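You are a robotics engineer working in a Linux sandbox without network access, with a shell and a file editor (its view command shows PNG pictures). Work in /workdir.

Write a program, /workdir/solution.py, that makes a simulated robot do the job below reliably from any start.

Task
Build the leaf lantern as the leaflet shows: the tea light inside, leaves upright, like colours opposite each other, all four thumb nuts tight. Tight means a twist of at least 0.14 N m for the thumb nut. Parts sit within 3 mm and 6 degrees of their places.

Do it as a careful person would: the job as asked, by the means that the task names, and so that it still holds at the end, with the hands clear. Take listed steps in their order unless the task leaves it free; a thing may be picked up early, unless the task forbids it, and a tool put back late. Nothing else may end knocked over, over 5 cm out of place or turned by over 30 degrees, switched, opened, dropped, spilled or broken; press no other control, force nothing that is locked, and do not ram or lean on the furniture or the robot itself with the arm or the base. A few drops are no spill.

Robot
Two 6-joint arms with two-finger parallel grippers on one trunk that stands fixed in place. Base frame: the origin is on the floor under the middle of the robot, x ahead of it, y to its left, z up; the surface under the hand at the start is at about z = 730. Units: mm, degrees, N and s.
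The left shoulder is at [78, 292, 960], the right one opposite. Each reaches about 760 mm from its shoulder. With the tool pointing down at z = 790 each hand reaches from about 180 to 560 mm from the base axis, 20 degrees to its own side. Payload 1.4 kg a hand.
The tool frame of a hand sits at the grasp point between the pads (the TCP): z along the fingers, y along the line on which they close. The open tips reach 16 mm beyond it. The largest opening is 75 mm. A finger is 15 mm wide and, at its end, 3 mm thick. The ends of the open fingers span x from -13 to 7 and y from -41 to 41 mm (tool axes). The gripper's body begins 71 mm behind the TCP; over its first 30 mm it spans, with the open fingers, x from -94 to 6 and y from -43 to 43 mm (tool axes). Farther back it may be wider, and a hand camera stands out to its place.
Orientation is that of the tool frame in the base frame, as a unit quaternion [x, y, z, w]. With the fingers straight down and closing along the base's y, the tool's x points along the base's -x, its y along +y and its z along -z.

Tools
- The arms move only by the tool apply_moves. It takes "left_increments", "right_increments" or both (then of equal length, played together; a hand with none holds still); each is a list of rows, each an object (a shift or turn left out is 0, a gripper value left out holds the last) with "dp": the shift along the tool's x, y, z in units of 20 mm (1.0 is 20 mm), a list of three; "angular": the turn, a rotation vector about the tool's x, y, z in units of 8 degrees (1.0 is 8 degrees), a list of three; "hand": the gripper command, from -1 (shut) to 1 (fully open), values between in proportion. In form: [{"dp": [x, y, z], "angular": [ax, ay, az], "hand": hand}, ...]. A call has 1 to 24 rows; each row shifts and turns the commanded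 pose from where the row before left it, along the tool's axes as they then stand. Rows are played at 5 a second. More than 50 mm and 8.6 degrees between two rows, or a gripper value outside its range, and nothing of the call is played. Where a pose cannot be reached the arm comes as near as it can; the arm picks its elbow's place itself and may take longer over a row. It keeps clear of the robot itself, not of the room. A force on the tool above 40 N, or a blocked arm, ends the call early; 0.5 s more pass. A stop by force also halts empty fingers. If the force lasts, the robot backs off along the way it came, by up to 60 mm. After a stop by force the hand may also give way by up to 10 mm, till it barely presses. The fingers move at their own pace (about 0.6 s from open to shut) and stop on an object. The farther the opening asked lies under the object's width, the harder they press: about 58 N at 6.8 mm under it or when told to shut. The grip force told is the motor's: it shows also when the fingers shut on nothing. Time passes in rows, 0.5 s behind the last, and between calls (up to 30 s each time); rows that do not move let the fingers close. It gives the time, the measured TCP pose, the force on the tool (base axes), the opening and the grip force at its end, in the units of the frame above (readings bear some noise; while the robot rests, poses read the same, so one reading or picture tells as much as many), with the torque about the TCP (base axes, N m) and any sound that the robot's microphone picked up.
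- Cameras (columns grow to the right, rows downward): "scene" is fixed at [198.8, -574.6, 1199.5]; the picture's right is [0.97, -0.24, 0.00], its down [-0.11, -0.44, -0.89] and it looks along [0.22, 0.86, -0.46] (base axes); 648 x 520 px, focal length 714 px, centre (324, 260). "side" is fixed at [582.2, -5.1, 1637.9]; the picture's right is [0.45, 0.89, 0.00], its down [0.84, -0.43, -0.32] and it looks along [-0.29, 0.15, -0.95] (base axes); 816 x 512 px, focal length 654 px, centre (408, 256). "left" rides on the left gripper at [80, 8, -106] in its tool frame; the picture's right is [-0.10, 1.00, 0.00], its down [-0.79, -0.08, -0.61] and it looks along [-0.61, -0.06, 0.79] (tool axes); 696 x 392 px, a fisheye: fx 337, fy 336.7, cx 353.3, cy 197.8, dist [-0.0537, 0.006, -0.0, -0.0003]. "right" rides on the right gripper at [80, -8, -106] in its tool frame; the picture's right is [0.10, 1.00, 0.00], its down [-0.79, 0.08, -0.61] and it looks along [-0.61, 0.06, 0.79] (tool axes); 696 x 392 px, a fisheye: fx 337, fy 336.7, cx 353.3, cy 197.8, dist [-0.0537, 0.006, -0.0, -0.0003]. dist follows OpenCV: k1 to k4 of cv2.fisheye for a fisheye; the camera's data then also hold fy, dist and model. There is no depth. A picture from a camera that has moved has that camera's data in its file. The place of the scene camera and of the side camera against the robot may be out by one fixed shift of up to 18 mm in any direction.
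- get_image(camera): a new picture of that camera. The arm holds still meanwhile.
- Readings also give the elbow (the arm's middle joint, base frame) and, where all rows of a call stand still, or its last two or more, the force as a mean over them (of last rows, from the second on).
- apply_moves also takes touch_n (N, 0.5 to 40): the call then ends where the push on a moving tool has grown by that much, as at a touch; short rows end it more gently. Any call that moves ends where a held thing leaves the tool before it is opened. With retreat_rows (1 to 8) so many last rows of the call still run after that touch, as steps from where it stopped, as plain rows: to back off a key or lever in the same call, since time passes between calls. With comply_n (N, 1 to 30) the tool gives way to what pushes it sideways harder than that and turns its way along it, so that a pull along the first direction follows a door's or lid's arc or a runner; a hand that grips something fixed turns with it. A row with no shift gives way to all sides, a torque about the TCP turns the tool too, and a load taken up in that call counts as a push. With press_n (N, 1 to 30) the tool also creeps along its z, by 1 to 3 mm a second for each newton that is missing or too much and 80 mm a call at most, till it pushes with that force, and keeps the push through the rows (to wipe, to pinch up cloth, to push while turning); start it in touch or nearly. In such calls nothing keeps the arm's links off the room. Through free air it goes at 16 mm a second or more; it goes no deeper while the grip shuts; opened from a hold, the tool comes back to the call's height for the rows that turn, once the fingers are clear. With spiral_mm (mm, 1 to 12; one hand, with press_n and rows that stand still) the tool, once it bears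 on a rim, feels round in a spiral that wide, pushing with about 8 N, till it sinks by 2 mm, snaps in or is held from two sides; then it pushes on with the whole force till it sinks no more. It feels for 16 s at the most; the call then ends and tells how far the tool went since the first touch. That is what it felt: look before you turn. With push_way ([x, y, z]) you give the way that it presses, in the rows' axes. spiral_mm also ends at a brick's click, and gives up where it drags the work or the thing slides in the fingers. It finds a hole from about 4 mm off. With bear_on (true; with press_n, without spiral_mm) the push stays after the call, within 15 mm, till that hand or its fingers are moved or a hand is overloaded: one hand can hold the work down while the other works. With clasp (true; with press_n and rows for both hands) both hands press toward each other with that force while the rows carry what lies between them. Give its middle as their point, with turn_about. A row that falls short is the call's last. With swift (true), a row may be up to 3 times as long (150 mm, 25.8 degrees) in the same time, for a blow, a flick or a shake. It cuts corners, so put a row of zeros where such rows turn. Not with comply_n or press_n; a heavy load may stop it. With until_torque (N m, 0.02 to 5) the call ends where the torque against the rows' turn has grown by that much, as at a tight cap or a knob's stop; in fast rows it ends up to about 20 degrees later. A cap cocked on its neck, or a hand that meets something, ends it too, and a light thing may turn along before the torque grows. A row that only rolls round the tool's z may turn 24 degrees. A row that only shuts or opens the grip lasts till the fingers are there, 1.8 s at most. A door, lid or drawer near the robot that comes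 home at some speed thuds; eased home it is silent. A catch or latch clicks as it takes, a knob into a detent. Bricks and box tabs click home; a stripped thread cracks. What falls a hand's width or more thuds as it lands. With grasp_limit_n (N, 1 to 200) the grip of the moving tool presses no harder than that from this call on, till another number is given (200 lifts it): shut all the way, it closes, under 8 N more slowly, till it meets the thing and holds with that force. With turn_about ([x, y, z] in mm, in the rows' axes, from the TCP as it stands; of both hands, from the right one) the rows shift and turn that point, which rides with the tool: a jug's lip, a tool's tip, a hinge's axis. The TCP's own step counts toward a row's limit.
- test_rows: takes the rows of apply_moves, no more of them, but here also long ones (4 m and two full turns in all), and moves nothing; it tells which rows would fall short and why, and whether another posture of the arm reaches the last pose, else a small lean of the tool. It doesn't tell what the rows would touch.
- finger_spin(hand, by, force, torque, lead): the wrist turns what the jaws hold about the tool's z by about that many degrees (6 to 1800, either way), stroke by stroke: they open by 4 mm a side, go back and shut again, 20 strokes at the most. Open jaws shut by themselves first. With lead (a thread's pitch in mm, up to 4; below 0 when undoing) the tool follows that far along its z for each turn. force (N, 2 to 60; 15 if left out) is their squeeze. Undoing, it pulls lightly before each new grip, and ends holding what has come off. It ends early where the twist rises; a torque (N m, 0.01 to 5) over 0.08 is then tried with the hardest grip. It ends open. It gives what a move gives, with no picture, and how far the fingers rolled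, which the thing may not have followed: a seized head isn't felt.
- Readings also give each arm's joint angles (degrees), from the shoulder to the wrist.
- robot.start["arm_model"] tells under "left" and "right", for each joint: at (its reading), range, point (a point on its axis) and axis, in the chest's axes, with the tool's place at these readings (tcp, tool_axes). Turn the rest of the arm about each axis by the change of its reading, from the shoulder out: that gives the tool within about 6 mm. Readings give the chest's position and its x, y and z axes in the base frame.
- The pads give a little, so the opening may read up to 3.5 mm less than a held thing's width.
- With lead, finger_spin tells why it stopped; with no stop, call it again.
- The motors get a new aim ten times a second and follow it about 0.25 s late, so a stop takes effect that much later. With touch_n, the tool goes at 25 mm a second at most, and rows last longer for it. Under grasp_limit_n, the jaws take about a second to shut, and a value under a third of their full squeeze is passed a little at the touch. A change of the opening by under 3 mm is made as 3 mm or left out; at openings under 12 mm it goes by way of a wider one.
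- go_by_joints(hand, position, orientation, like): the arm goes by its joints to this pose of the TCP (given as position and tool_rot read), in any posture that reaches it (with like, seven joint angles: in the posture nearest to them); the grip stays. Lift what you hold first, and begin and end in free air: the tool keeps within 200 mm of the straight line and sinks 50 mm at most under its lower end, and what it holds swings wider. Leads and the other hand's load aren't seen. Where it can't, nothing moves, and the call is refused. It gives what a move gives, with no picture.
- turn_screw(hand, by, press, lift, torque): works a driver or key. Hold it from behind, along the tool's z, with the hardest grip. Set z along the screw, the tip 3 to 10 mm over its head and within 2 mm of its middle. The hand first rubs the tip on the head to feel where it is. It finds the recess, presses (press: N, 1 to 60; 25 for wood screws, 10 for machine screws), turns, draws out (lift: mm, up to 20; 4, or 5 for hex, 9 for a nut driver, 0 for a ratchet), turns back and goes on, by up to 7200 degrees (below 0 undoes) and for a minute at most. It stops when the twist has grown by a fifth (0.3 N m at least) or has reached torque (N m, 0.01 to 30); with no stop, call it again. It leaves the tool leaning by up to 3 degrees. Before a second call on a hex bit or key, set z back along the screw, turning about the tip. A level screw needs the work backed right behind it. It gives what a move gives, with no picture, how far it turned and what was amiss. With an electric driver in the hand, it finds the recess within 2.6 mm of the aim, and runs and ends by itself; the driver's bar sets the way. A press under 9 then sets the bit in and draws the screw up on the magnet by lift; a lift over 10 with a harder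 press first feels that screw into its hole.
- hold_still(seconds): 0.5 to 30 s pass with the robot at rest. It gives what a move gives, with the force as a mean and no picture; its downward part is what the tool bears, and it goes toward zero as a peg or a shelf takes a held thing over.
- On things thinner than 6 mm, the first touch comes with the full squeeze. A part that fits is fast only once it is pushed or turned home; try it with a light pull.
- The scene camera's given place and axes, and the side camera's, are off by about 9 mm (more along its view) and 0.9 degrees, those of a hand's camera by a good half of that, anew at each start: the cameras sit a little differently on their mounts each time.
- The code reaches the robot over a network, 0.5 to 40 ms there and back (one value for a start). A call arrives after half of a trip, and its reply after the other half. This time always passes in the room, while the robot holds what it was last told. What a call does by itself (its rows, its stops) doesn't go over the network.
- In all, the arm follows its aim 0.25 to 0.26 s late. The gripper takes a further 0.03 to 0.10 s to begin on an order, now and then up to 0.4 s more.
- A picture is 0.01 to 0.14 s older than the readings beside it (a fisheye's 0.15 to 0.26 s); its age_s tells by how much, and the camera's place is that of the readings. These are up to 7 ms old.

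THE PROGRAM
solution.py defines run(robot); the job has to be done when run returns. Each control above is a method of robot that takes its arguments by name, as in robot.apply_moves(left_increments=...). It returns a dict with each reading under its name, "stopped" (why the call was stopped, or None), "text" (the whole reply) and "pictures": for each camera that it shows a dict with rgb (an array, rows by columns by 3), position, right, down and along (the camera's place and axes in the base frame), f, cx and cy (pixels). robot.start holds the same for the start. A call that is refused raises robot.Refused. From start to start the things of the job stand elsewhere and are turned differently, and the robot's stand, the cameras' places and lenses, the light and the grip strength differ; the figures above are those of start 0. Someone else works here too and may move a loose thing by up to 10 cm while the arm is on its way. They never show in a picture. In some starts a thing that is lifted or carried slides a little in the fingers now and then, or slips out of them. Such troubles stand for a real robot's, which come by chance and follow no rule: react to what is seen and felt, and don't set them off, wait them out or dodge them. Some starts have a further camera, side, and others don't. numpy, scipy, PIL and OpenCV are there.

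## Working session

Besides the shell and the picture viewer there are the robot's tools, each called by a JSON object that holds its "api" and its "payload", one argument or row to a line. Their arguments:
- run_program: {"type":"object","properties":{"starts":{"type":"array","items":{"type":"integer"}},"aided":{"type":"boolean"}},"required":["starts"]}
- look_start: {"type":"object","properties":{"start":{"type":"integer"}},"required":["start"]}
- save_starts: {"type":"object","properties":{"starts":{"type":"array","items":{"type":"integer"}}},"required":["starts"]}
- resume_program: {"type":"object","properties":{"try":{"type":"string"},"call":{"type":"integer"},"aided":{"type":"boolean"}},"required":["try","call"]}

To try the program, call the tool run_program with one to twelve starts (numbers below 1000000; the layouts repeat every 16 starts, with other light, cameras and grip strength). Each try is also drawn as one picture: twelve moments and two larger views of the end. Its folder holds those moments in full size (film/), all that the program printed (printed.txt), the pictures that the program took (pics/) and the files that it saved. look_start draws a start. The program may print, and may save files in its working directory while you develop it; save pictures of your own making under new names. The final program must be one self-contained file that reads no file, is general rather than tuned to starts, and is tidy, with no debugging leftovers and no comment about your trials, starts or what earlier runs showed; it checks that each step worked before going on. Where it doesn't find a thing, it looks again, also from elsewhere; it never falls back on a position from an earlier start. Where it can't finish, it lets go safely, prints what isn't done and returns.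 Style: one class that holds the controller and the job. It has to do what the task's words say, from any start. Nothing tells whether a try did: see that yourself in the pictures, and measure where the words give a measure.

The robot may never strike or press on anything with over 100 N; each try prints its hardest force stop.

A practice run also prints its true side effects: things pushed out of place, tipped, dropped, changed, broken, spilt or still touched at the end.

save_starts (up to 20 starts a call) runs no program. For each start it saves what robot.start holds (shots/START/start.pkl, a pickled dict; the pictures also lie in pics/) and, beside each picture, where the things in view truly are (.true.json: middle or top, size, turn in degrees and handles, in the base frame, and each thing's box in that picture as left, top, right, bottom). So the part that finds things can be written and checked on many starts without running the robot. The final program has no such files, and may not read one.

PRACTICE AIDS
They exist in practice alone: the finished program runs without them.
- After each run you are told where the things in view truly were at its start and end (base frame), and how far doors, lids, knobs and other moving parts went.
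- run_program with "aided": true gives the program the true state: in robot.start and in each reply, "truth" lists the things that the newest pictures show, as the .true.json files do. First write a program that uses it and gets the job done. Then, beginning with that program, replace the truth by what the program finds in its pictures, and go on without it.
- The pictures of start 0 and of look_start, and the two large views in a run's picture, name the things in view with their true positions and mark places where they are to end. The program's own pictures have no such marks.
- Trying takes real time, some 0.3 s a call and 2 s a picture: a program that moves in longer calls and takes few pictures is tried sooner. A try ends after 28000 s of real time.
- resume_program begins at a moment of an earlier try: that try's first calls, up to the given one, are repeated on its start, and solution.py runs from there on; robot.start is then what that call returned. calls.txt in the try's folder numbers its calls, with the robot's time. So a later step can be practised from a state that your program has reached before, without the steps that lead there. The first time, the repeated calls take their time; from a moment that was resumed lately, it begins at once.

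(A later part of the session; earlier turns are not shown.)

{"api": "run_program", "payload": {
  "starts": [200,201,202,203,204,205,206,207,208,209,211,214]
}}

```text
start 200: the program ran to its end; ended at 557 s after 524 calls; force stops 0; side effects: none; picture: runs/026_start200/film.png
truly, at the start (base frame, mm): battery tea light middle [438.0, -95.0, 755.0], turned -173.0 degrees; grooved post middle [400.0, 337.0, 789.0], turned -90.0 degrees; lantern pane middle [443.0, -213.0, 788.0], turned -90.0 degrees; grooved post middle [400.0, 282.0, 789.0], turned -90.0 degrees; lantern pane middle [533.0, -213.0, 788.0], turned -90.0 degrees; grooved post middle [400.0, 227.0, 789.0], turned -90.0 degrees; lantern pane middle [578.0, -213.0, 788.0], turned -90.0 degrees; grooved post middle [400.0, 172.0, 789.0], turned -90.0 degrees; lantern pane middle [488.0, -213.0, 788.0], turned -90.0 degrees; lantern roof middle [555.0, 251.0, 749.0], turned -112.0 degrees; lantern dome middle [399.0, -246.0, 757.0], turned 93.0 degrees; thumb nut middle [411.0, 33.0, 747.0], turned 124.0 degrees; thumb nut middle [388.0, 115.0, 746.0], turned 154.0 degrees; thumb nut middle [375.0, -39.0, 746.0], turned 6.0 degrees; thumb nut middle [345.0, 111.0, 746.0], turned -52.0 degrees; lantern work board middle [450.0, 22.0, 745.0], turned -90.0 degrees
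truly, at the end (base frame, mm): battery tea light middle [381.0, -44.0, 767.0], turned -162.0 degrees; grooved post middle [433.0, 4.0, 801.0], turned 1.0 degrees; lantern pane middle [443.0, -213.0, 788.0], turned -90.0 degrees; grooved post middle [430.0, -96.0, 801.0], turned -180.0 degrees; lantern pane middle [533.0, -213.0, 788.0], turned -90.0 degrees; grooved post middle [330.0, -94.0, 800.0], turned 179.0 degrees; lantern pane middle [578.0, -213.0, 788.0], turned -90.0 degrees; grooved post middle [333.0, 6.0, 800.0], turned 0.0 degrees; lantern pane middle [488.0, -213.0, 788.0], turned -90.0 degrees; lantern roof middle [555.0, 251.0, 749.0], turned -112.0 degrees; lantern dome middle [399.0, -246.0, 757.0], turned 93.0 degrees; thumb nut middle [432.0, 4.0, 869.0], turned -127.0 degrees; thumb nut middle [332.0, 6.0, 868.0], turned 110.0 degrees; thumb nut middle [296.0, 85.0, 746.0], turned 6.0 degrees; thumb nut middle [345.0, 111.0, 746.0], turned -52.0 degrees; lantern base middle [382.0, -45.0, 802.0], turned -91.0 degrees
survey 32; light 59; clear 102; bring 132; light 132; post2 176; *drop [!189 the post slipped out of the fingers] @post3 15,65,12 L90 post3 261; post1 307; *drop [!319 the post slipped out of the fingers] @post0 3,65,11 L90 post0 392; *drop [!405 the thumb nut slipped out of the fingers] @nut3 -62,93,7 L0 nut3 442; *drop [!455 the thumb nut slipped out of the fingers] @nut2 -37,12,8 L1 nut2 524; 939 s real, 113 cpu

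start 201: the program ran to its end; ended at 1110 s after 762 calls; force stops 0; side effects: none; picture: runs/026_start201/film.png
truly, at the start (base frame, mm): battery tea light middle [456.0, -70.0, 755.0], turned 114.0 degrees; grooved post middle [350.0, 387.0, 789.0], turned -90.0 degrees; lantern pane middle [393.0, -163.0, 788.0], turned -90.0 degrees; grooved post middle [350.0, 332.0, 789.0], turned -90.0 degrees; lantern pane middle [483.0, -163.0, 788.0], turned -90.0 degrees; grooved post middle [350.0, 277.0, 789.0], turned -90.0 degrees; lantern pane middle [528.0, -163.0, 788.0], turned -90.0 degrees; grooved post middle [350.0, 222.0, 789.0], turned -90.0 degrees; lantern pane middle [438.0, -163.0, 788.0], turned -90.0 degrees; lantern roof middle [498.0, 319.0, 749.0], turned 77.0 degrees; lantern dome middle [293.0, -167.0, 757.0], turned -25.0 degrees; thumb nut middle [324.0, 186.0, 746.0], turned -169.0 degrees; thumb nut middle [336.0, -13.0, 746.0], turned 148.0 degrees; thumb nut middle [374.0, 178.0, 746.0], turned 153.0 degrees; thumb nut middle [343.0, 76.0, 746.0], turned 82.0 degrees; lantern work board middle [400.0, 72.0, 745.0], turned -90.0 degrees
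truly, at the end (base frame, mm): battery tea light middle [403.0, -42.0, 771.0], turned 108.0 degrees; grooved post middle [374.0, 11.0, 802.0], turned -177.0 degrees; lantern pane middle [393.0, -163.0, 788.0], turned -90.0 degrees; grooved post middle [378.0, -88.0, 800.0], turned -177.0 degrees; lantern pane middle [483.0, -163.0, 788.0], turned -90.0 degrees; grooved post middle [473.0, 16.0, 802.0], turned -87.0 degrees; lantern pane middle [528.0, -163.0, 788.0], turned -90.0 degrees; grooved post middle [478.0, -85.0, 800.0], turned -177.0 degrees; lantern pane middle [438.0, -163.0, 788.0], turned -90.0 degrees; lantern roof middle [498.0, 319.0, 749.0], turned 77.0 degrees; lantern dome middle [293.0, -167.0, 757.0], turned -25.0 degrees; thumb nut middle [324.0, 186.0, 746.0], turned -169.0 degrees; thumb nut middle [373.0, 10.0, 869.0], turned -137.0 degrees; thumb nut middle [473.0, 15.0, 869.0], turned 89.0 degrees; thumb nut middle [343.0, 76.0, 746.0], turned 82.0 degrees; lantern base middle [426.0, -36.0, 802.0], turned -87.0 degrees
survey 54; [!73 the tea light is nowhere to be seen] [!92 the tea light is nowhere to be seen] [!111 the tea light is nowhere to be seen] @light 56,-142,17 L0 clear 163; bring 192; *drop [!206 the tea light slipped out of the fingers] [!228 the tea light is nowhere to be seen] [!250 the tea light is nowhere to be seen] [!272 the tea light is nowhere to be seen] GIVEUP stand 273; *drop [!287 the post slipped out of the fingers] @post0 25,59,51 L0 post0 354; *drop [!369 the post slipped out of the fingers] @post1 58,86,52 L0 post1 432; *drop [!445 the post slipped out of the fingers] @post2 -33,261,54 L155 [!463 the post was not between the fingers] @post2 -34,260,56 L24 [!481 the post was not between the fingers] @post2 -31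,264,54 L154 post2 557; *drop [!571 the post slipped out of the fingers] @post3 -5,257,50 L0 post3 624; *drop [!637 the thumb nut slipped out of the fingers] @nut2 -63,-65,7 L0 nut2 687; *drop [!701 the thumb nut slipped out of the fingers] @nut0 52,48,8 L0 [!723 the thumb nut slipped out of the fingers] @nut0 51,51,8 L0 nut0 762; 1336 s real, 215 cpu

start 202: the program ran to its end; ended at 593 s after 518 calls; force stops 0; side effects: none; picture: runs/026_start202/film.png
truly, at the start (base frame, mm): battery tea light middle [263.0, 159.0, 752.0], turned 131.0 degrees; grooved post middle [400.0, 437.0, 789.0], turned -90.0 degrees; lantern pane middle [443.0, -113.0, 788.0], turned -90.0 degrees; grooved post middle [400.0, 382.0, 789.0], turned -90.0 degrees; lantern pane middle [533.0, -113.0, 788.0], turned -90.0 degrees; grooved post middle [400.0, 327.0, 789.0], turned -90.0 degrees; lantern pane middle [578.0, -113.0, 788.0], turned -90.0 degrees; grooved post middle [400.0, 272.0, 789.0], turned -90.0 degrees; lantern pane middle [488.0, -113.0, 788.0], turned -90.0 degrees; lantern roof middle [553.0, 369.0, 749.0], turned -105.0 degrees; lantern dome middle [530.0, -219.0, 757.0], turned -69.0 degrees; thumb nut middle [411.0, 109.0, 747.0], turned -42.0 degrees; thumb nut middle [361.0, 175.0, 746.0], turned -80.0 degrees; thumb nut middle [345.0, 92.0, 746.0], turned -90.0 degrees; thumb nut middle [406.0, 38.0, 747.0], turned -46.0 degrees; lantern work board middle [450.0, 122.0, 745.0], turned -90.0 degrees
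truly, at the end (base frame, mm): battery tea light middle [394.0, 16.0, 767.0], turned 154.0 degrees; grooved post middle [345.0, 67.0, 800.0], turned 179.0 degrees; lantern pane middle [443.0, -113.0, 788.0], turned -90.0 degrees; grooved post middle [343.0, -34.0, 800.0], turned 179.0 degrees; lantern pane middle [533.0, -113.0, 788.0], turned -90.0 degrees; grooved post middle [443.0, -35.0, 802.0], turned -92.0 degrees; lantern pane middle [578.0, -113.0, 788.0], turned -90.0 degrees; grooved post middle [445.0, 64.0, 802.0], turned -89.0 degrees; lantern pane middle [488.0, -113.0, 788.0], turned -90.0 degrees; lantern roof middle [553.0, 369.0, 749.0], turned -105.0 degrees; lantern dome middle [530.0, -219.0, 757.0], turned -69.0 degrees; thumb nut middle [444.0, 65.0, 869.0], turned -159.0 degrees; thumb nut middle [361.0, 175.0, 746.0], turned -80.0 degrees; thumb nut middle [416.0, 66.0, 765.0], turned -66.0 degrees; thumb nut middle [315.0, -104.0, 746.0], turned -106.0 degrees; lantern base middle [394.0, 16.0, 802.0], turned -91.0 degrees
survey 32; light 74; clear 137; bring 170; light 170; post1 220; post0 259; *drop [!271 the post slipped out of the fingers] @post2 -50,259,50 L0 post2 332; *drop [!348 the post slipped out of the fingers] @post3 25,163,10 L90 post3 419; *drop [!433 the thumb nut slipped out of the fingers] @nut0 -34,-58,27 L90 [!444 no hand can take the thumb nut from where it has fallen] [!444 no hand can take the thumb nut from where it has fallen] [!444 no hand can take the thumb nut from where it has fallen] GIVEUP stand 445; *drop [!458 the thumb nut slipped out of the fingers] @nut3 -104,96,7 L0 [!470 the thumb nut is not where it was] @nut3 -127,187,7 L0 nut3 518; 949 s real, 118 cpu

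start 203: the program ran to its end; ended at 595 s after 556 calls; force stops 0; side effects: none; picture: runs/026_start203/film.png
truly, at the start (base frame, mm): battery tea light middle [338.0, -103.0, 755.0], turned -75.0 degrees; grooved post middle [450.0, 237.0, 789.0], turned -90.0 degrees; lantern pane middle [494.0, -313.0, 788.0], turned -90.0 degrees; grooved post middle [450.0, 182.0, 789.0], turned -90.0 degrees; lantern pane middle [584.0, -313.0, 788.0], turned -90.0 degrees; grooved post middle [450.0, 127.0, 789.0], turned -90.0 degrees; lantern pane middle [629.0, -313.0, 788.0], turned -90.0 degrees; grooved post middle [450.0, 72.0, 789.0], turned -90.0 degrees; lantern pane middle [539.0, -313.0, 788.0], turned -90.0 degrees; lantern roof middle [589.0, 133.0, 749.0], turned 79.0 degrees; lantern dome middle [368.0, -420.0, 757.0], turned 42.0 degrees; thumb nut middle [535.0, 22.0, 747.0], turned 38.0 degrees; thumb nut middle [446.0, -28.0, 746.0], turned 57.0 degrees; thumb nut middle [491.0, -189.0, 746.0], turned 121.0 degrees; thumb nut middle [437.0, -128.0, 746.0], turned -28.0 degrees; lantern work board middle [500.0, -78.0, 745.0], turned -90.0 degrees
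truly, at the end (base frame, mm): battery tea light middle [409.0, -42.0, 767.0], turned -90.0 degrees; grooved post middle [465.0, 0.0, 801.0], turned 172.0 degrees; lantern pane middle [494.0, -313.0, 788.0], turned -90.0 degrees; grooved post middle [351.0, -84.0, 800.0], turned -98.0 degrees; lantern pane middle [584.0, -313.0, 788.0], turned -90.0 degrees; grooved post middle [366.0, 15.0, 800.0], turned -98.0 degrees; lantern pane middle [629.0, -313.0, 788.0], turned -90.0 degrees; grooved post middle [449.0, -98.0, 801.0], turned -98.0 degrees; lantern pane middle [539.0, -313.0, 788.0], turned -90.0 degrees; lantern roof middle [589.0, 133.0, 749.0], turned 79.0 degrees; lantern dome middle [368.0, -420.0, 757.0], turned 42.0 degrees; thumb nut middle [365.0, 15.0, 868.0], turned -29.0 degrees; thumb nut middle [380.0, -161.0, 746.0], turned -3.0 degrees; thumb nut middle [464.0, 0.0, 869.0], turned 119.0 degrees; thumb nut middle [427.0, -176.0, 746.0], turned -58.0 degrees; lantern base middle [408.0, -42.0, 802.0], turned -98.0 degrees
survey 32; *drop [!47 the tea light slipped out of the fingers] @light -164,-24,17 L1 light 89; clear 152; bring 199; light 199; post0 245; *drop [!258 the post slipped out of the fingers] @post3 48,248,15 L90 post3 337; *drop [!348 the post slipped out of the fingers] @post2 -49,259,50 L0 post2 411; *drop [!423 the post slipped out of the fingers] @post1 -50,205,50 L0 post1 471; *drop [!485 the thumb nut slipped out of the fingers] @nut3 -137,209,7 L0 nut3 521; nut2 556; 970 s real, 111 cpu

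start 204: the program ran to its end; ended at 660 s after 601 calls; force stops 0; side effects: none; picture: runs/026_start204/film.png
truly, at the start (base frame, mm): battery tea light middle [315.0, -1.0, 752.0], turned -65.0 degrees; grooved post middle [450.0, 287.0, 789.0], turned -90.0 degrees; lantern pane middle [494.0, -263.0, 788.0], turned -90.0 degrees; grooved post middle [450.0, 232.0, 789.0], turned -90.0 degrees; lantern pane middle [584.0, -263.0, 788.0], turned -90.0 degrees; grooved post middle [450.0, 177.0, 789.0], turned -90.0 degrees; lantern pane middle [629.0, -263.0, 788.0], turned -90.0 degrees; grooved post middle [450.0, 122.0, 789.0], turned -90.0 degrees; lantern pane middle [539.0, -263.0, 788.0], turned -90.0 degrees; lantern roof middle [633.0, 274.0, 749.0], turned 92.0 degrees; lantern dome middle [370.0, -250.0, 757.0], turned 64.0 degrees; thumb nut middle [397.0, -30.0, 746.0], turned -91.0 degrees; thumb nut middle [437.0, 9.0, 746.0], turned -136.0 degrees; thumb nut middle [455.0, 52.0, 747.0], turned -15.0 degrees; thumb nut middle [470.0, -133.0, 746.0], turned 7.0 degrees; lantern work board middle [500.0, -28.0, 745.0], turned -90.0 degrees
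truly, at the end (base frame, mm): battery tea light middle [409.0, -43.0, 767.0], turned -81.0 degrees; grooved post middle [453.0, -97.0, 801.0], turned -96.0 degrees; lantern pane middle [494.0, -263.0, 788.0], turned -90.0 degrees; grooved post middle [463.0, 3.0, 801.0], turned -96.0 degrees; lantern pane middle [584.0, -263.0, 788.0], turned -90.0 degrees; grooved post middle [353.0, -87.0, 800.0], turned 174.0 degrees; lantern pane middle [629.0, -263.0, 788.0], turned -90.0 degrees; grooved post middle [364.0, 13.0, 800.0], turned -6.0 degrees; lantern pane middle [539.0, -263.0, 788.0], turned -90.0 degrees; lantern roof middle [633.0, 274.0, 749.0], turned 92.0 degrees; lantern dome middle [370.0, -250.0, 757.0], turned 64.0 degrees; thumb nut middle [363.0, 12.0, 868.0], turned 164.0 degrees; thumb nut middle [506.0, 116.0, 746.0], turned -106.0 degrees; thumb nut middle [462.0, 3.0, 869.0], turned 18.0 degrees; thumb nut middle [408.0, -183.0, 746.0], turned 10.0 degrees; lantern base middle [408.0, -42.0, 802.0], turned -95.0 degrees
survey 32; *drop [!47 the tea light slipped out of the fingers] @light -99,75,17 L0 light 102; [!104 the thumb nut is not where it was] @nut0 -92,-155,7 L0 clear 179; bring 213; light 213; post3 267; post2 315; *drop [!328 the post slipped out of the fingers] @post1 -50,205,50 L0 post1 384; *drop [!399 the post slipped out of the fingers] @post0 7,110,10 L90 post0 491; *drop [!503 the thumb nut slipped out of the fingers] @nut1 -121,87,7 L0 nut1 548; *drop [!561 the thumb nut slipped out of the fingers] @nut3 -106,149,7 L0 nut3 601; 1043 s real, 118 cpu

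start 205: the program ran to its end; ended at 533 s after 385 calls; force stops 0; side effects: none; picture: runs/026_start205/film.png
truly, at the start (base frame, mm): battery tea light middle [287.0, -47.0, 755.0], turned 139.0 degrees; grooved post middle [350.0, 287.0, 789.0], turned -90.0 degrees; lantern pane middle [393.0, -263.0, 788.0], turned -90.0 degrees; grooved post middle [350.0, 232.0, 789.0], turned -90.0 degrees; lantern pane middle [483.0, -263.0, 788.0], turned -90.0 degrees; grooved post middle [350.0, 177.0, 789.0], turned -90.0 degrees; lantern pane middle [528.0, -263.0, 788.0], turned -90.0 degrees; grooved post middle [350.0, 122.0, 789.0], turned -90.0 degrees; lantern pane middle [438.0, -263.0, 788.0], turned -90.0 degrees; lantern roof middle [513.0, 149.0, 749.0], turned 3.0 degrees; lantern dome middle [343.0, -361.0, 757.0], turned 95.0 degrees; thumb nut middle [295.0, 52.0, 746.0], turned -90.0 degrees; thumb nut middle [343.0, -91.0, 746.0], turned 26.0 degrees; thumb nut middle [347.0, -137.0, 746.0], turned 20.0 degrees; thumb nut middle [340.0, -15.0, 746.0], turned 96.0 degrees; lantern work board middle [400.0, -28.0, 745.0], turned -90.0 degrees
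truly, at the end (base frame, mm): battery tea light middle [456.0, -26.0, 768.0], turned 117.0 degrees; grooved post middle [385.0, 207.0, 760.0], turned -91.0 degrees; lantern pane middle [393.0, -263.0, 788.0], turned -90.0 degrees; grooved post middle [453.0, 209.0, 765.0], turned -92.0 degrees; lantern pane middle [483.0, -263.0, 788.0], turned -90.0 degrees; grooved post middle [407.0, 24.0, 801.0], turned -91.0 degrees; lantern pane middle [528.0, -263.0, 788.0], turned -90.0 degrees; grooved post middle [505.0, -77.0, 801.0], turned 180.0 degrees; lantern pane middle [438.0, -263.0, 788.0], turned -90.0 degrees; lantern roof middle [513.0, 149.0, 749.0], turned 3.0 degrees; lantern dome middle [343.0, -361.0, 757.0], turned 95.0 degrees; thumb nut middle [407.0, 24.0, 869.0], turned -119.0 degrees; thumb nut middle [343.0, -91.0, 746.0], turned 26.0 degrees; thumb nut middle [347.0, -137.0, 746.0], turned 20.0 degrees; thumb nut middle [507.0, 23.0, 869.0], turned 8.0 degrees; lantern base middle [456.0, -26.0, 803.0], turned -91.0 degrees
survey 32; light 65; clear 65; bring 65; light 65; *drop [!80 the post slipped out of the fingers] @post0 -50,150,50 L0 post0 135; *drop [!152 the post slipped out of the fingers] @post3 -15,235,21 L77 [!161 no hand can take the post from where it has fallen] [!161 no hand can take the post from where it has fallen] [!161 no hand can take the post from where it has fallen] GIVEUP stand 163; *drop [!181 the post slipped out of the fingers] [!199 the post is nowhere to be seen] [!216 the post is nowhere to be seen] [!233 the post is nowhere to be seen] GIVEUP stand 234; *drop [!248 the post slipped out of the fingers] @post1 -49,203,50 L1 post1 305; nut1 331; [!334 the thumb nut is not where it was] @nut0 -47,65,7 L0 nut0 385; 813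 s real, 130 cpu

start 206: the program ran to its end; ended at 752 s after 589 calls; force stops 0; side effects: none; picture: runs/026_start206/film.png
truly, at the start (base frame, mm): battery tea light middle [232.0, 106.0, 755.0], turned 138.0 degrees; grooved post middle [300.0, 337.0, 789.0], turned -90.0 degrees; lantern pane middle [344.0, -213.0, 788.0], turned -90.0 degrees; grooved post middle [300.0, 282.0, 789.0], turned -90.0 degrees; lantern pane middle [434.0, -213.0, 788.0], turned -90.0 degrees; grooved post middle [300.0, 227.0, 789.0], turned -90.0 degrees; lantern pane middle [479.0, -213.0, 788.0], turned -90.0 degrees; grooved post middle [300.0, 172.0, 789.0], turned -90.0 degrees; lantern pane middle [389.0, -213.0, 788.0], turned -90.0 degrees; lantern roof middle [422.0, 292.0, 749.0], turned -51.0 degrees; lantern dome middle [222.0, -264.0, 757.0], turned -161.0 degrees; thumb nut middle [298.0, 113.0, 746.0], turned -153.0 degrees; thumb nut middle [301.0, 30.0, 746.0], turned 122.0 degrees; thumb nut middle [245.0, -8.0, 746.0], turned -90.0 degrees; thumb nut middle [295.0, -86.0, 746.0], turned -167.0 degrees; lantern work board middle [350.0, 22.0, 745.0], turned -90.0 degrees
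truly, at the end (base frame, mm): battery tea light middle [387.0, -37.0, 768.0], turned -157.0 degrees; grooved post middle [328.0, 4.0, 801.0], turned -170.0 degrees; lantern pane middle [347.0, -213.0, 788.0], turned -90.0 degrees; grooved post middle [299.0, 282.0, 789.0], turned -90.0 degrees; lantern pane middle [437.0, -213.0, 788.0], turned -90.0 degrees; grooved post middle [345.0, -95.0, 801.0], turned 9.0 degrees; lantern pane middle [482.0, -213.0, 788.0], turned -90.0 degrees; grooved post middle [444.0, -78.0, 801.0], turned -170.0 degrees; lantern pane middle [392.0, -213.0, 788.0], turned -90.0 degrees; lantern roof middle [422.0, 292.0, 749.0], turned -51.0 degrees; lantern dome middle [222.0, -264.0, 757.0], turned -161.0 degrees; thumb nut middle [329.0, 4.0, 869.0], turned 92.0 degrees; thumb nut middle [297.0, 28.0, 746.0], turned 112.0 degrees; thumb nut middle [427.0, 20.0, 869.0], turned -89.0 degrees; thumb nut middle [246.0, -60.0, 746.0], turned -167.0 degrees; lantern base middle [386.0, -37.0, 803.0], turned -81.0 degrees
survey 32; *drop [!46 the tea light slipped out of the fingers] @light -117,81,17 L0 light 90; clear 110; bring 184; light 184; *drop [!194 the post slipped out of the fingers] @post0 -49,150,50 L0 post0 248; *drop [!259 the post slipped out of the fingers] [!265 there is no free way for the left hand] [!271 there is no free way for the left hand] [!277 there is no free way for the left hand] GIVEUP stand 279; *drop [!293 the post slipped out of the fingers] @post1 22,162,10 L90 [!310 the left hand did not get there: stopped in row 2 (left hand): the arm] post1 384; post3 427; *drop [!445 the thumb nut slipped out of the fingers] @nut1 65,1,23 L179 [!475 the thumb nut has not stayed as it was put] @nut1 34,112,10 L90 nut1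 533; *drop [!543 the thumb nut slipped out of the fingers] @nut2 -105,-29,7 L0 nut2 589; 1086 s real, 135 cpu

start 207: the program ran to its end; ended at 666 s after 593 calls; force stops 0; side effects: none; picture: runs/026_start207/film.png
truly, at the start (base frame, mm): battery tea light middle [335.0, -114.0, 755.0], turned 34.0 degrees; grooved post middle [450.0, 287.0, 789.0], turned -90.0 degrees; lantern pane middle [494.0, -263.0, 788.0], turned -90.0 degrees; grooved post middle [450.0, 232.0, 789.0], turned -90.0 degrees; lantern pane middle [584.0, -263.0, 788.0], turned -90.0 degrees; grooved post middle [450.0, 177.0, 789.0], turned -90.0 degrees; lantern pane middle [629.0, -263.0, 788.0], turned -90.0 degrees; grooved post middle [450.0, 122.0, 789.0], turned -90.0 degrees; lantern pane middle [539.0, -263.0, 788.0], turned -90.0 degrees; lantern roof middle [553.0, 216.0, 749.0], turned -4.0 degrees; lantern dome middle [340.0, -202.0, 757.0], turned 87.0 degrees; thumb nut middle [447.0, 53.0, 746.0], turned 48.0 degrees; thumb nut middle [504.0, 79.0, 746.0], turned -101.0 degrees; thumb nut middle [401.0, -27.0, 746.0], turned 118.0 degrees; thumb nut middle [456.0, -47.0, 747.0], turned -17.0 degrees; lantern work board middle [500.0, -28.0, 745.0], turned -90.0 degrees
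truly, at the end (base frame, mm): battery tea light middle [413.0, -16.0, 767.0], turned 42.0 degrees; grooved post middle [471.0, -56.0, 801.0], turned -170.0 degrees; lantern pane middle [497.0, -263.0, 788.0], turned -90.0 degrees; grooved post middle [453.0, 43.0, 801.0], turned -169.0 degrees; lantern pane middle [587.0, -263.0, 788.0], turned -90.0 degrees; grooved post middle [373.0, -74.0, 800.0], turned -169.0 degrees; lantern pane middle [632.0, -263.0, 788.0], turned -90.0 degrees; grooved post middle [355.0, 24.0, 800.0], turned -169.0 degrees; lantern pane middle [542.0, -263.0, 788.0], turned -90.0 degrees; lantern roof middle [553.0, 216.0, 749.0], turned -4.0 degrees; lantern dome middle [340.0, -202.0, 757.0], turned 87.0 degrees; thumb nut middle [354.0, 25.0, 868.0], turned 59.0 degrees; thumb nut middle [452.0, 43.0, 869.0], turned 91.0 degrees; thumb nut middle [348.0, -126.0, 746.0], turned 114.0 degrees; thumb nut middle [411.0, -157.0, 746.0], turned -47.0 degrees; lantern base middle [413.0, -15.0, 802.0], turned -80.0 degrees
survey 32; light 76; clear 136; bring 184; light 184; *drop [!200 the post slipped out of the fingers] @post3 -50,315,50 L1 post3 260; *drop [!273 the post slipped out of the fingers] @post2 -50,259,50 L0 post2 329; *drop [!340 the post slipped out of the fingers] @post1 -51,205,50 L0 post1 394; post0 438; *drop [!451 the thumb nut slipped out of the fingers] @nut1 -127,163,7 L0 nut1 487; *drop [!499 the thumb nut slipped out of the fingers] @nut0 58,125,7 L180 [!530 the thumb nut has not stayed as it was put] @nut0 -109,124,10 L90 [!556 the thumb nut has not stayed as it was put] @nut0 -159,175,9 L46 nut0 593; 1048 s real, 126 cpu

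start 208: the program ran to its end; ended at 596 s after 503 calls; force stops 0; side effects: none; picture: runs/026_start208/film.png
truly, at the start (base frame, mm): battery tea light middle [293.0, -74.0, 755.0], turned 100.0 degrees; grooved post middle [300.0, 437.0, 789.0], turned -90.0 degrees; lantern pane middle [343.0, -113.0, 788.0], turned -90.0 degrees; grooved post middle [300.0, 382.0, 789.0], turned -90.0 degrees; lantern pane middle [433.0, -113.0, 788.0], turned -90.0 degrees; grooved post middle [300.0, 327.0, 789.0], turned -90.0 degrees; lantern pane middle [478.0, -113.0, 788.0], turned -90.0 degrees; grooved post middle [300.0, 272.0, 789.0], turned -90.0 degrees; lantern pane middle [388.0, -113.0, 788.0], turned -90.0 degrees; lantern roof middle [422.0, 301.0, 750.0], turned 138.0 degrees; lantern dome middle [190.0, 109.0, 757.0], turned 77.0 degrees; thumb nut middle [251.0, 66.0, 746.0], turned -65.0 degrees; thumb nut middle [290.0, 24.0, 746.0], turned 5.0 degrees; thumb nut middle [288.0, 148.0, 746.0], turned 158.0 degrees; thumb nut middle [293.0, 106.0, 746.0], turned -101.0 degrees; lantern work board middle [350.0, 122.0, 745.0], turned -90.0 degrees
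truly, at the end (base frame, mm): battery tea light middle [378.0, 22.0, 768.0], turned 9.0 degrees; grooved post middle [433.0, -24.0, 800.0], turned -174.0 degrees; lantern pane middle [344.0, -113.0, 788.0], turned -90.0 degrees; grooved post middle [323.0, 66.0, 802.0], turned -84.0 degrees; lantern pane middle [434.0, -113.0, 788.0], turned -90.0 degrees; grooved post middle [333.0, -34.0, 800.0], turned -178.0 degrees; lantern pane middle [479.0, -113.0, 788.0], turned -90.0 degrees; grooved post middle [423.0, 75.0, 802.0], turned -84.0 degrees; lantern pane middle [389.0, -113.0, 788.0], turned -90.0 degrees; lantern roof middle [422.0, 301.0, 750.0], turned 138.0 degrees; lantern dome middle [190.0, 109.0, 757.0], turned 77.0 degrees; thumb nut middle [323.0, 65.0, 870.0], turned -81.0 degrees; thumb nut middle [264.0, 33.0, 749.0], turned 17.0 degrees; thumb nut middle [288.0, 148.0, 746.0], turned 158.0 degrees; thumb nut middle [293.0, 106.0, 746.0], turned -101.0 degrees; leaf pane middle [346.0, 608.0, 739.0], turned 0.0 degrees
survey 32; clear 72; bring 98; light 137; *drop [!152 the post slipped out of the fingers] @post3 -1,289,50 L0 post3 206; *drop [!221 the post slipped out of the fingers] @post0 61,15,51 L0 post0 272; *drop [!286 the post slipped out of the fingers] @post1 34,44,51 L0 post1 347; post2 387; nut1 420; *drop [!433 the thumb nut slipped out of the fingers] @nut0 -7,-135,24 L0 [!472 the thumb nut has not stayed on its rod] @nut0 -26,22,11 L90 [!501 the thumb nut has not stayed as it was put] [!501 there is no free way for the left hand] GIVEUP stand 503; 963 s real, 115 cpu

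start 209: the program ran to its end; ended at 708 s after 628 calls; force stops 0; side effects: none; picture: runs/026_start209/film.png
truly, at the start (base frame, mm): battery tea light middle [380.0, -340.0, 755.0], turned -19.0 degrees; grooved post middle [400.0, 287.0, 789.0], turned -90.0 degrees; lantern pane middle [443.0, -263.0, 788.0], turned -90.0 degrees; grooved post middle [400.0, 232.0, 789.0], turned -90.0 degrees; lantern pane middle [533.0, -263.0, 788.0], turned -90.0 degrees; grooved post middle [400.0, 177.0, 789.0], turned -90.0 degrees; lantern pane middle [578.0, -263.0, 788.0], turned -90.0 degrees; grooved post middle [400.0, 122.0, 789.0], turned -90.0 degrees; lantern pane middle [488.0, -263.0, 788.0], turned -90.0 degrees; lantern roof middle [512.0, 176.0, 749.0], turned -14.0 degrees; lantern dome middle [302.0, -321.0, 757.0], turned 83.0 degrees; thumb nut middle [341.0, 77.0, 746.0], turned -170.0 degrees; thumb nut middle [342.0, -53.0, 746.0], turned -168.0 degrees; thumb nut middle [403.0, 2.0, 746.0], turned -112.0 degrees; thumb nut middle [393.0, -56.0, 746.0], turned 22.0 degrees; lantern work board middle [450.0, -28.0, 745.0], turned -90.0 degrees
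truly, at the end (base frame, mm): battery tea light middle [379.0, -38.0, 767.0], turned -25.0 degrees; grooved post middle [433.0, 7.0, 801.0], turned -6.0 degrees; lantern pane middle [445.0, -263.0, 788.0], turned -90.0 degrees; grooved post middle [324.0, -82.0, 800.0], turned 174.0 degrees; lantern pane middle [537.0, -263.0, 788.0], turned -90.0 degrees; grooved post middle [333.0, 17.0, 800.0], turned 175.0 degrees; lantern pane middle [582.0, -263.0, 788.0], turned -90.0 degrees; grooved post middle [423.0, -92.0, 801.0], turned 175.0 degrees; lantern pane middle [492.0, -263.0, 788.0], turned -90.0 degrees; lantern roof middle [512.0, 176.0, 749.0], turned -14.0 degrees; lantern dome middle [302.0, -321.0, 757.0], turned 83.0 degrees; thumb nut middle [393.0, 40.0, 749.0], turned -113.0 degrees; thumb nut middle [344.0, -173.0, 746.0], turned 163.0 degrees; thumb nut middle [333.0, 18.0, 868.0], turned -148.0 degrees; thumb nut middle [313.0, -142.0, 746.0], turned 22.0 degrees; leaf pane middle [446.0, 458.0, 739.0], turned 0.0 degrees
survey 32; *drop [!46 the tea light slipped out of the fingers] @light -43,-273,16 L0 light 94; clear 159; bring 188; light 188; *drop [!204 the post slipped out of the fingers] @post0 -81,189,22 L78 post0 283; *drop [!298 the post slipped out of the fingers] @post3 35,318,10 L90 post3 387; post2 441; *drop [!456 the post slipped out of the fingers] @post1 2,107,10 L90 post1 540; *drop [!551 the thumb nut slipped out of the fingers] @nut0 -139,159,7 L0 nut0 604; *drop [!616 the thumb nut slipped out of the fingers] @nut1 -58,67,10 L90 [!627 no hand can take the thumb nut from where it has fallen] [!627 no hand can take the thumb nut from where it has fallen] [!627 no hand can take the thumb nut from where it has fallen] GIVEUP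 stand 628; 1089 s real, 137 cpu

start 211: the program ran to its end; ended at 897 s after 667 calls; force stops 0; side effects: tea light on the floor; picture: runs/026_start211/film.png
truly, at the start (base frame, mm): battery tea light middle [228.0, -44.0, 755.0], turned 154.0 degrees; grooved post middle [350.0, 337.0, 789.0], turned -90.0 degrees; lantern pane middle [393.0, -213.0, 788.0], turned -90.0 degrees; grooved post middle [350.0, 282.0, 789.0], turned -90.0 degrees; lantern pane middle [483.0, -213.0, 788.0], turned -90.0 degrees; grooved post middle [350.0, 227.0, 789.0], turned -90.0 degrees; lantern pane middle [528.0, -213.0, 788.0], turned -90.0 degrees; grooved post middle [350.0, 172.0, 789.0], turned -90.0 degrees; lantern pane middle [438.0, -213.0, 788.0], turned -90.0 degrees; lantern roof middle [534.0, 322.0, 749.0], turned -94.0 degrees; lantern dome middle [332.0, -302.0, 757.0], turned 10.0 degrees; thumb nut middle [329.0, 131.0, 746.0], turned 95.0 degrees; thumb nut middle [347.0, -85.0, 746.0], turned -145.0 degrees; thumb nut middle [295.0, -8.0, 746.0], turned -90.0 degrees; thumb nut middle [295.0, -63.0, 746.0], turned -90.0 degrees; lantern work board middle [400.0, 22.0, 745.0], turned -90.0 degrees
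truly, at the end (base frame, mm): battery tea light middle [239.0, -373.0, 17.0], turned -10.0 degrees; grooved post middle [447.0, -88.0, 801.0], turned -179.0 degrees; lantern pane middle [394.0, -213.0, 788.0], turned -90.0 degrees; grooved post middle [447.0, 12.0, 801.0], turned -90.0 degrees; lantern pane middle [484.0, -213.0, 788.0], turned -90.0 degrees; grooved post middle [444.0, 201.0, 789.0], turned 16.0 degrees; lantern pane middle [529.0, -213.0, 788.0], turned -90.0 degrees; grooved post middle [347.0, 11.0, 801.0], turned -180.0 degrees; lantern pane middle [439.0, -213.0, 788.0], turned -90.0 degrees; lantern roof middle [535.0, 322.0, 749.0], turned -93.0 degrees; lantern dome middle [332.0, -302.0, 757.0], turned 10.0 degrees; thumb nut middle [329.0, 131.0, 746.0], turned 95.0 degrees; thumb nut middle [319.0, 31.0, 750.0], turned 13.0 degrees; thumb nut middle [295.0, -8.0, 746.0], turned -90.0 degrees; thumb nut middle [447.0, 11.0, 869.0], turned -17.0 degrees; lantern base middle [397.0, -39.0, 803.0], turned -90.0 degrees
survey 32; *drop [!46 the tea light slipped out of the fingers] @light -148,-61,14 L132 [!63 the tea light is not where it was] @light -147,-61,14 L132 [!100 the tea light has not stayed as it was put] @light -106,-123,24 L57 [!117 the tea light was not between the fingers] GIVEUP stand 119; clear 138; bring 160; *drop [!176 the post slipped out of the fingers] @post3 48,222,50 L0 post3 230; *drop [!243 the post slipped out of the fingers] @post2 39,143,50 L0 post2 294; *drop [!307 the post slipped out of the fingers] @post1 54,137,10 L90 [!362 the left hand does not get the post in] [!368 the left hand did not get there: stopped in row 3 (left hand): the arm] [!407 the left hand does not get the post in] GIVEUP [!440 the left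 hand does not get the post in] stand 451; *drop [!466 the post slipped out of the fingers] @post0 -45,151,24 L90 [!483 the left hand did not get there: stopped in row 2 (left hand): the arm] post0 546; *drop [!560 the thumb nut slipped out of the fingers] @nut2 -80,12,10 L90 [!572 no hand can take the thumb nut from where it has fallen] [!572 no hand can take the thumb nut from where it has fallen] [!572 no hand can take the thumb nut from where it has fallen] GIVEUP stand 573; *drop [!593 the thumb nut slipped out of the fingers] @nut3 -48,-50,24 L0 nut3 667; 1233 s real, 184 cpu

start 214: the program ran to its end; ended at 519 s after 431 calls; force stops 0; side effects: none; picture: runs/026_start214/film.png
truly, at the start (base frame, mm): battery tea light middle [191.0, 38.0, 755.0], turned -123.0 degrees; grooved post middle [300.0, 287.0, 789.0], turned -90.0 degrees; lantern pane middle [343.0, -263.0, 788.0], turned -90.0 degrees; grooved post middle [300.0, 232.0, 789.0], turned -90.0 degrees; lantern pane middle [433.0, -263.0, 788.0], turned -90.0 degrees; grooved post middle [300.0, 177.0, 789.0], turned -90.0 degrees; lantern pane middle [478.0, -263.0, 788.0], turned -90.0 degrees; grooved post middle [300.0, 122.0, 789.0], turned -90.0 degrees; lantern pane middle [388.0, -263.0, 788.0], turned -90.0 degrees; lantern roof middle [417.0, 218.0, 749.0], turned 92.0 degrees; lantern dome middle [249.0, -386.0, 757.0], turned -15.0 degrees; thumb nut middle [299.0, 58.0, 746.0], turned -121.0 degrees; thumb nut middle [284.0, -33.0, 746.0], turned 175.0 degrees; thumb nut middle [302.0, -87.0, 746.0], turned 162.0 degrees; thumb nut middle [245.0, -35.0, 746.0], turned -118.0 degrees; lantern work board middle [350.0, -28.0, 745.0], turned -90.0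 degrees
truly, at the end (base frame, mm): battery tea light middle [405.0, -28.0, 768.0], turned 166.0 degrees; grooved post middle [354.0, 23.0, 801.0], turned -91.0 degrees; lantern pane middle [343.0, -263.0, 788.0], turned -90.0 degrees; grooved post middle [291.0, 232.0, 790.0], turned -90.0 degrees; lantern pane middle [433.0, -263.0, 788.0], turned -90.0 degrees; grooved post middle [454.0, 23.0, 801.0], turned 0.0 degrees; lantern pane middle [478.0, -263.0, 788.0], turned -90.0 degrees; grooved post middle [455.0, -78.0, 801.0], turned -90.0 degrees; lantern pane middle [388.0, -263.0, 788.0], turned -90.0 degrees; lantern roof middle [417.0, 218.0, 749.0], turned 92.0 degrees; lantern dome middle [249.0, -386.0, 757.0], turned -15.0 degrees; thumb nut middle [354.0, 22.0, 869.0], turned 176.0 degrees; thumb nut middle [284.0, -33.0, 746.0], turned 175.0 degrees; thumb nut middle [302.0, -87.0, 746.0], turned 162.0 degrees; thumb nut middle [454.0, 23.0, 869.0], turned 171.0 degrees; lantern base middle [404.0, -27.0, 803.0], turned -90.0 degrees
survey 32; clear 52; bring 52; light 94; *drop [!110 the post slipped out of the fingers] @post0 -49,150,50 L0 [!125 the right hand did not get there: out of reach] post0 174; post1 217; *drop [!228 the post slipped out of the fingers] [!229 there is no free way for the left hand] [!229 there is no free way for the left hand] [!229 there is no free way for the left hand] GIVEUP stand 231; *drop [!244 the post slipped out of the fingers] @post3 -59,234,24 L90 post3 316; *drop [!328 the thumb nut slipped out of the fingers] @nut0 -39,82,8 L1 nut0 369; *drop [!383 the thumb nut slipped out of the fingers] @nut3 25,-14,23 L0 nut3 431; 852 s real, 96 cpu
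```

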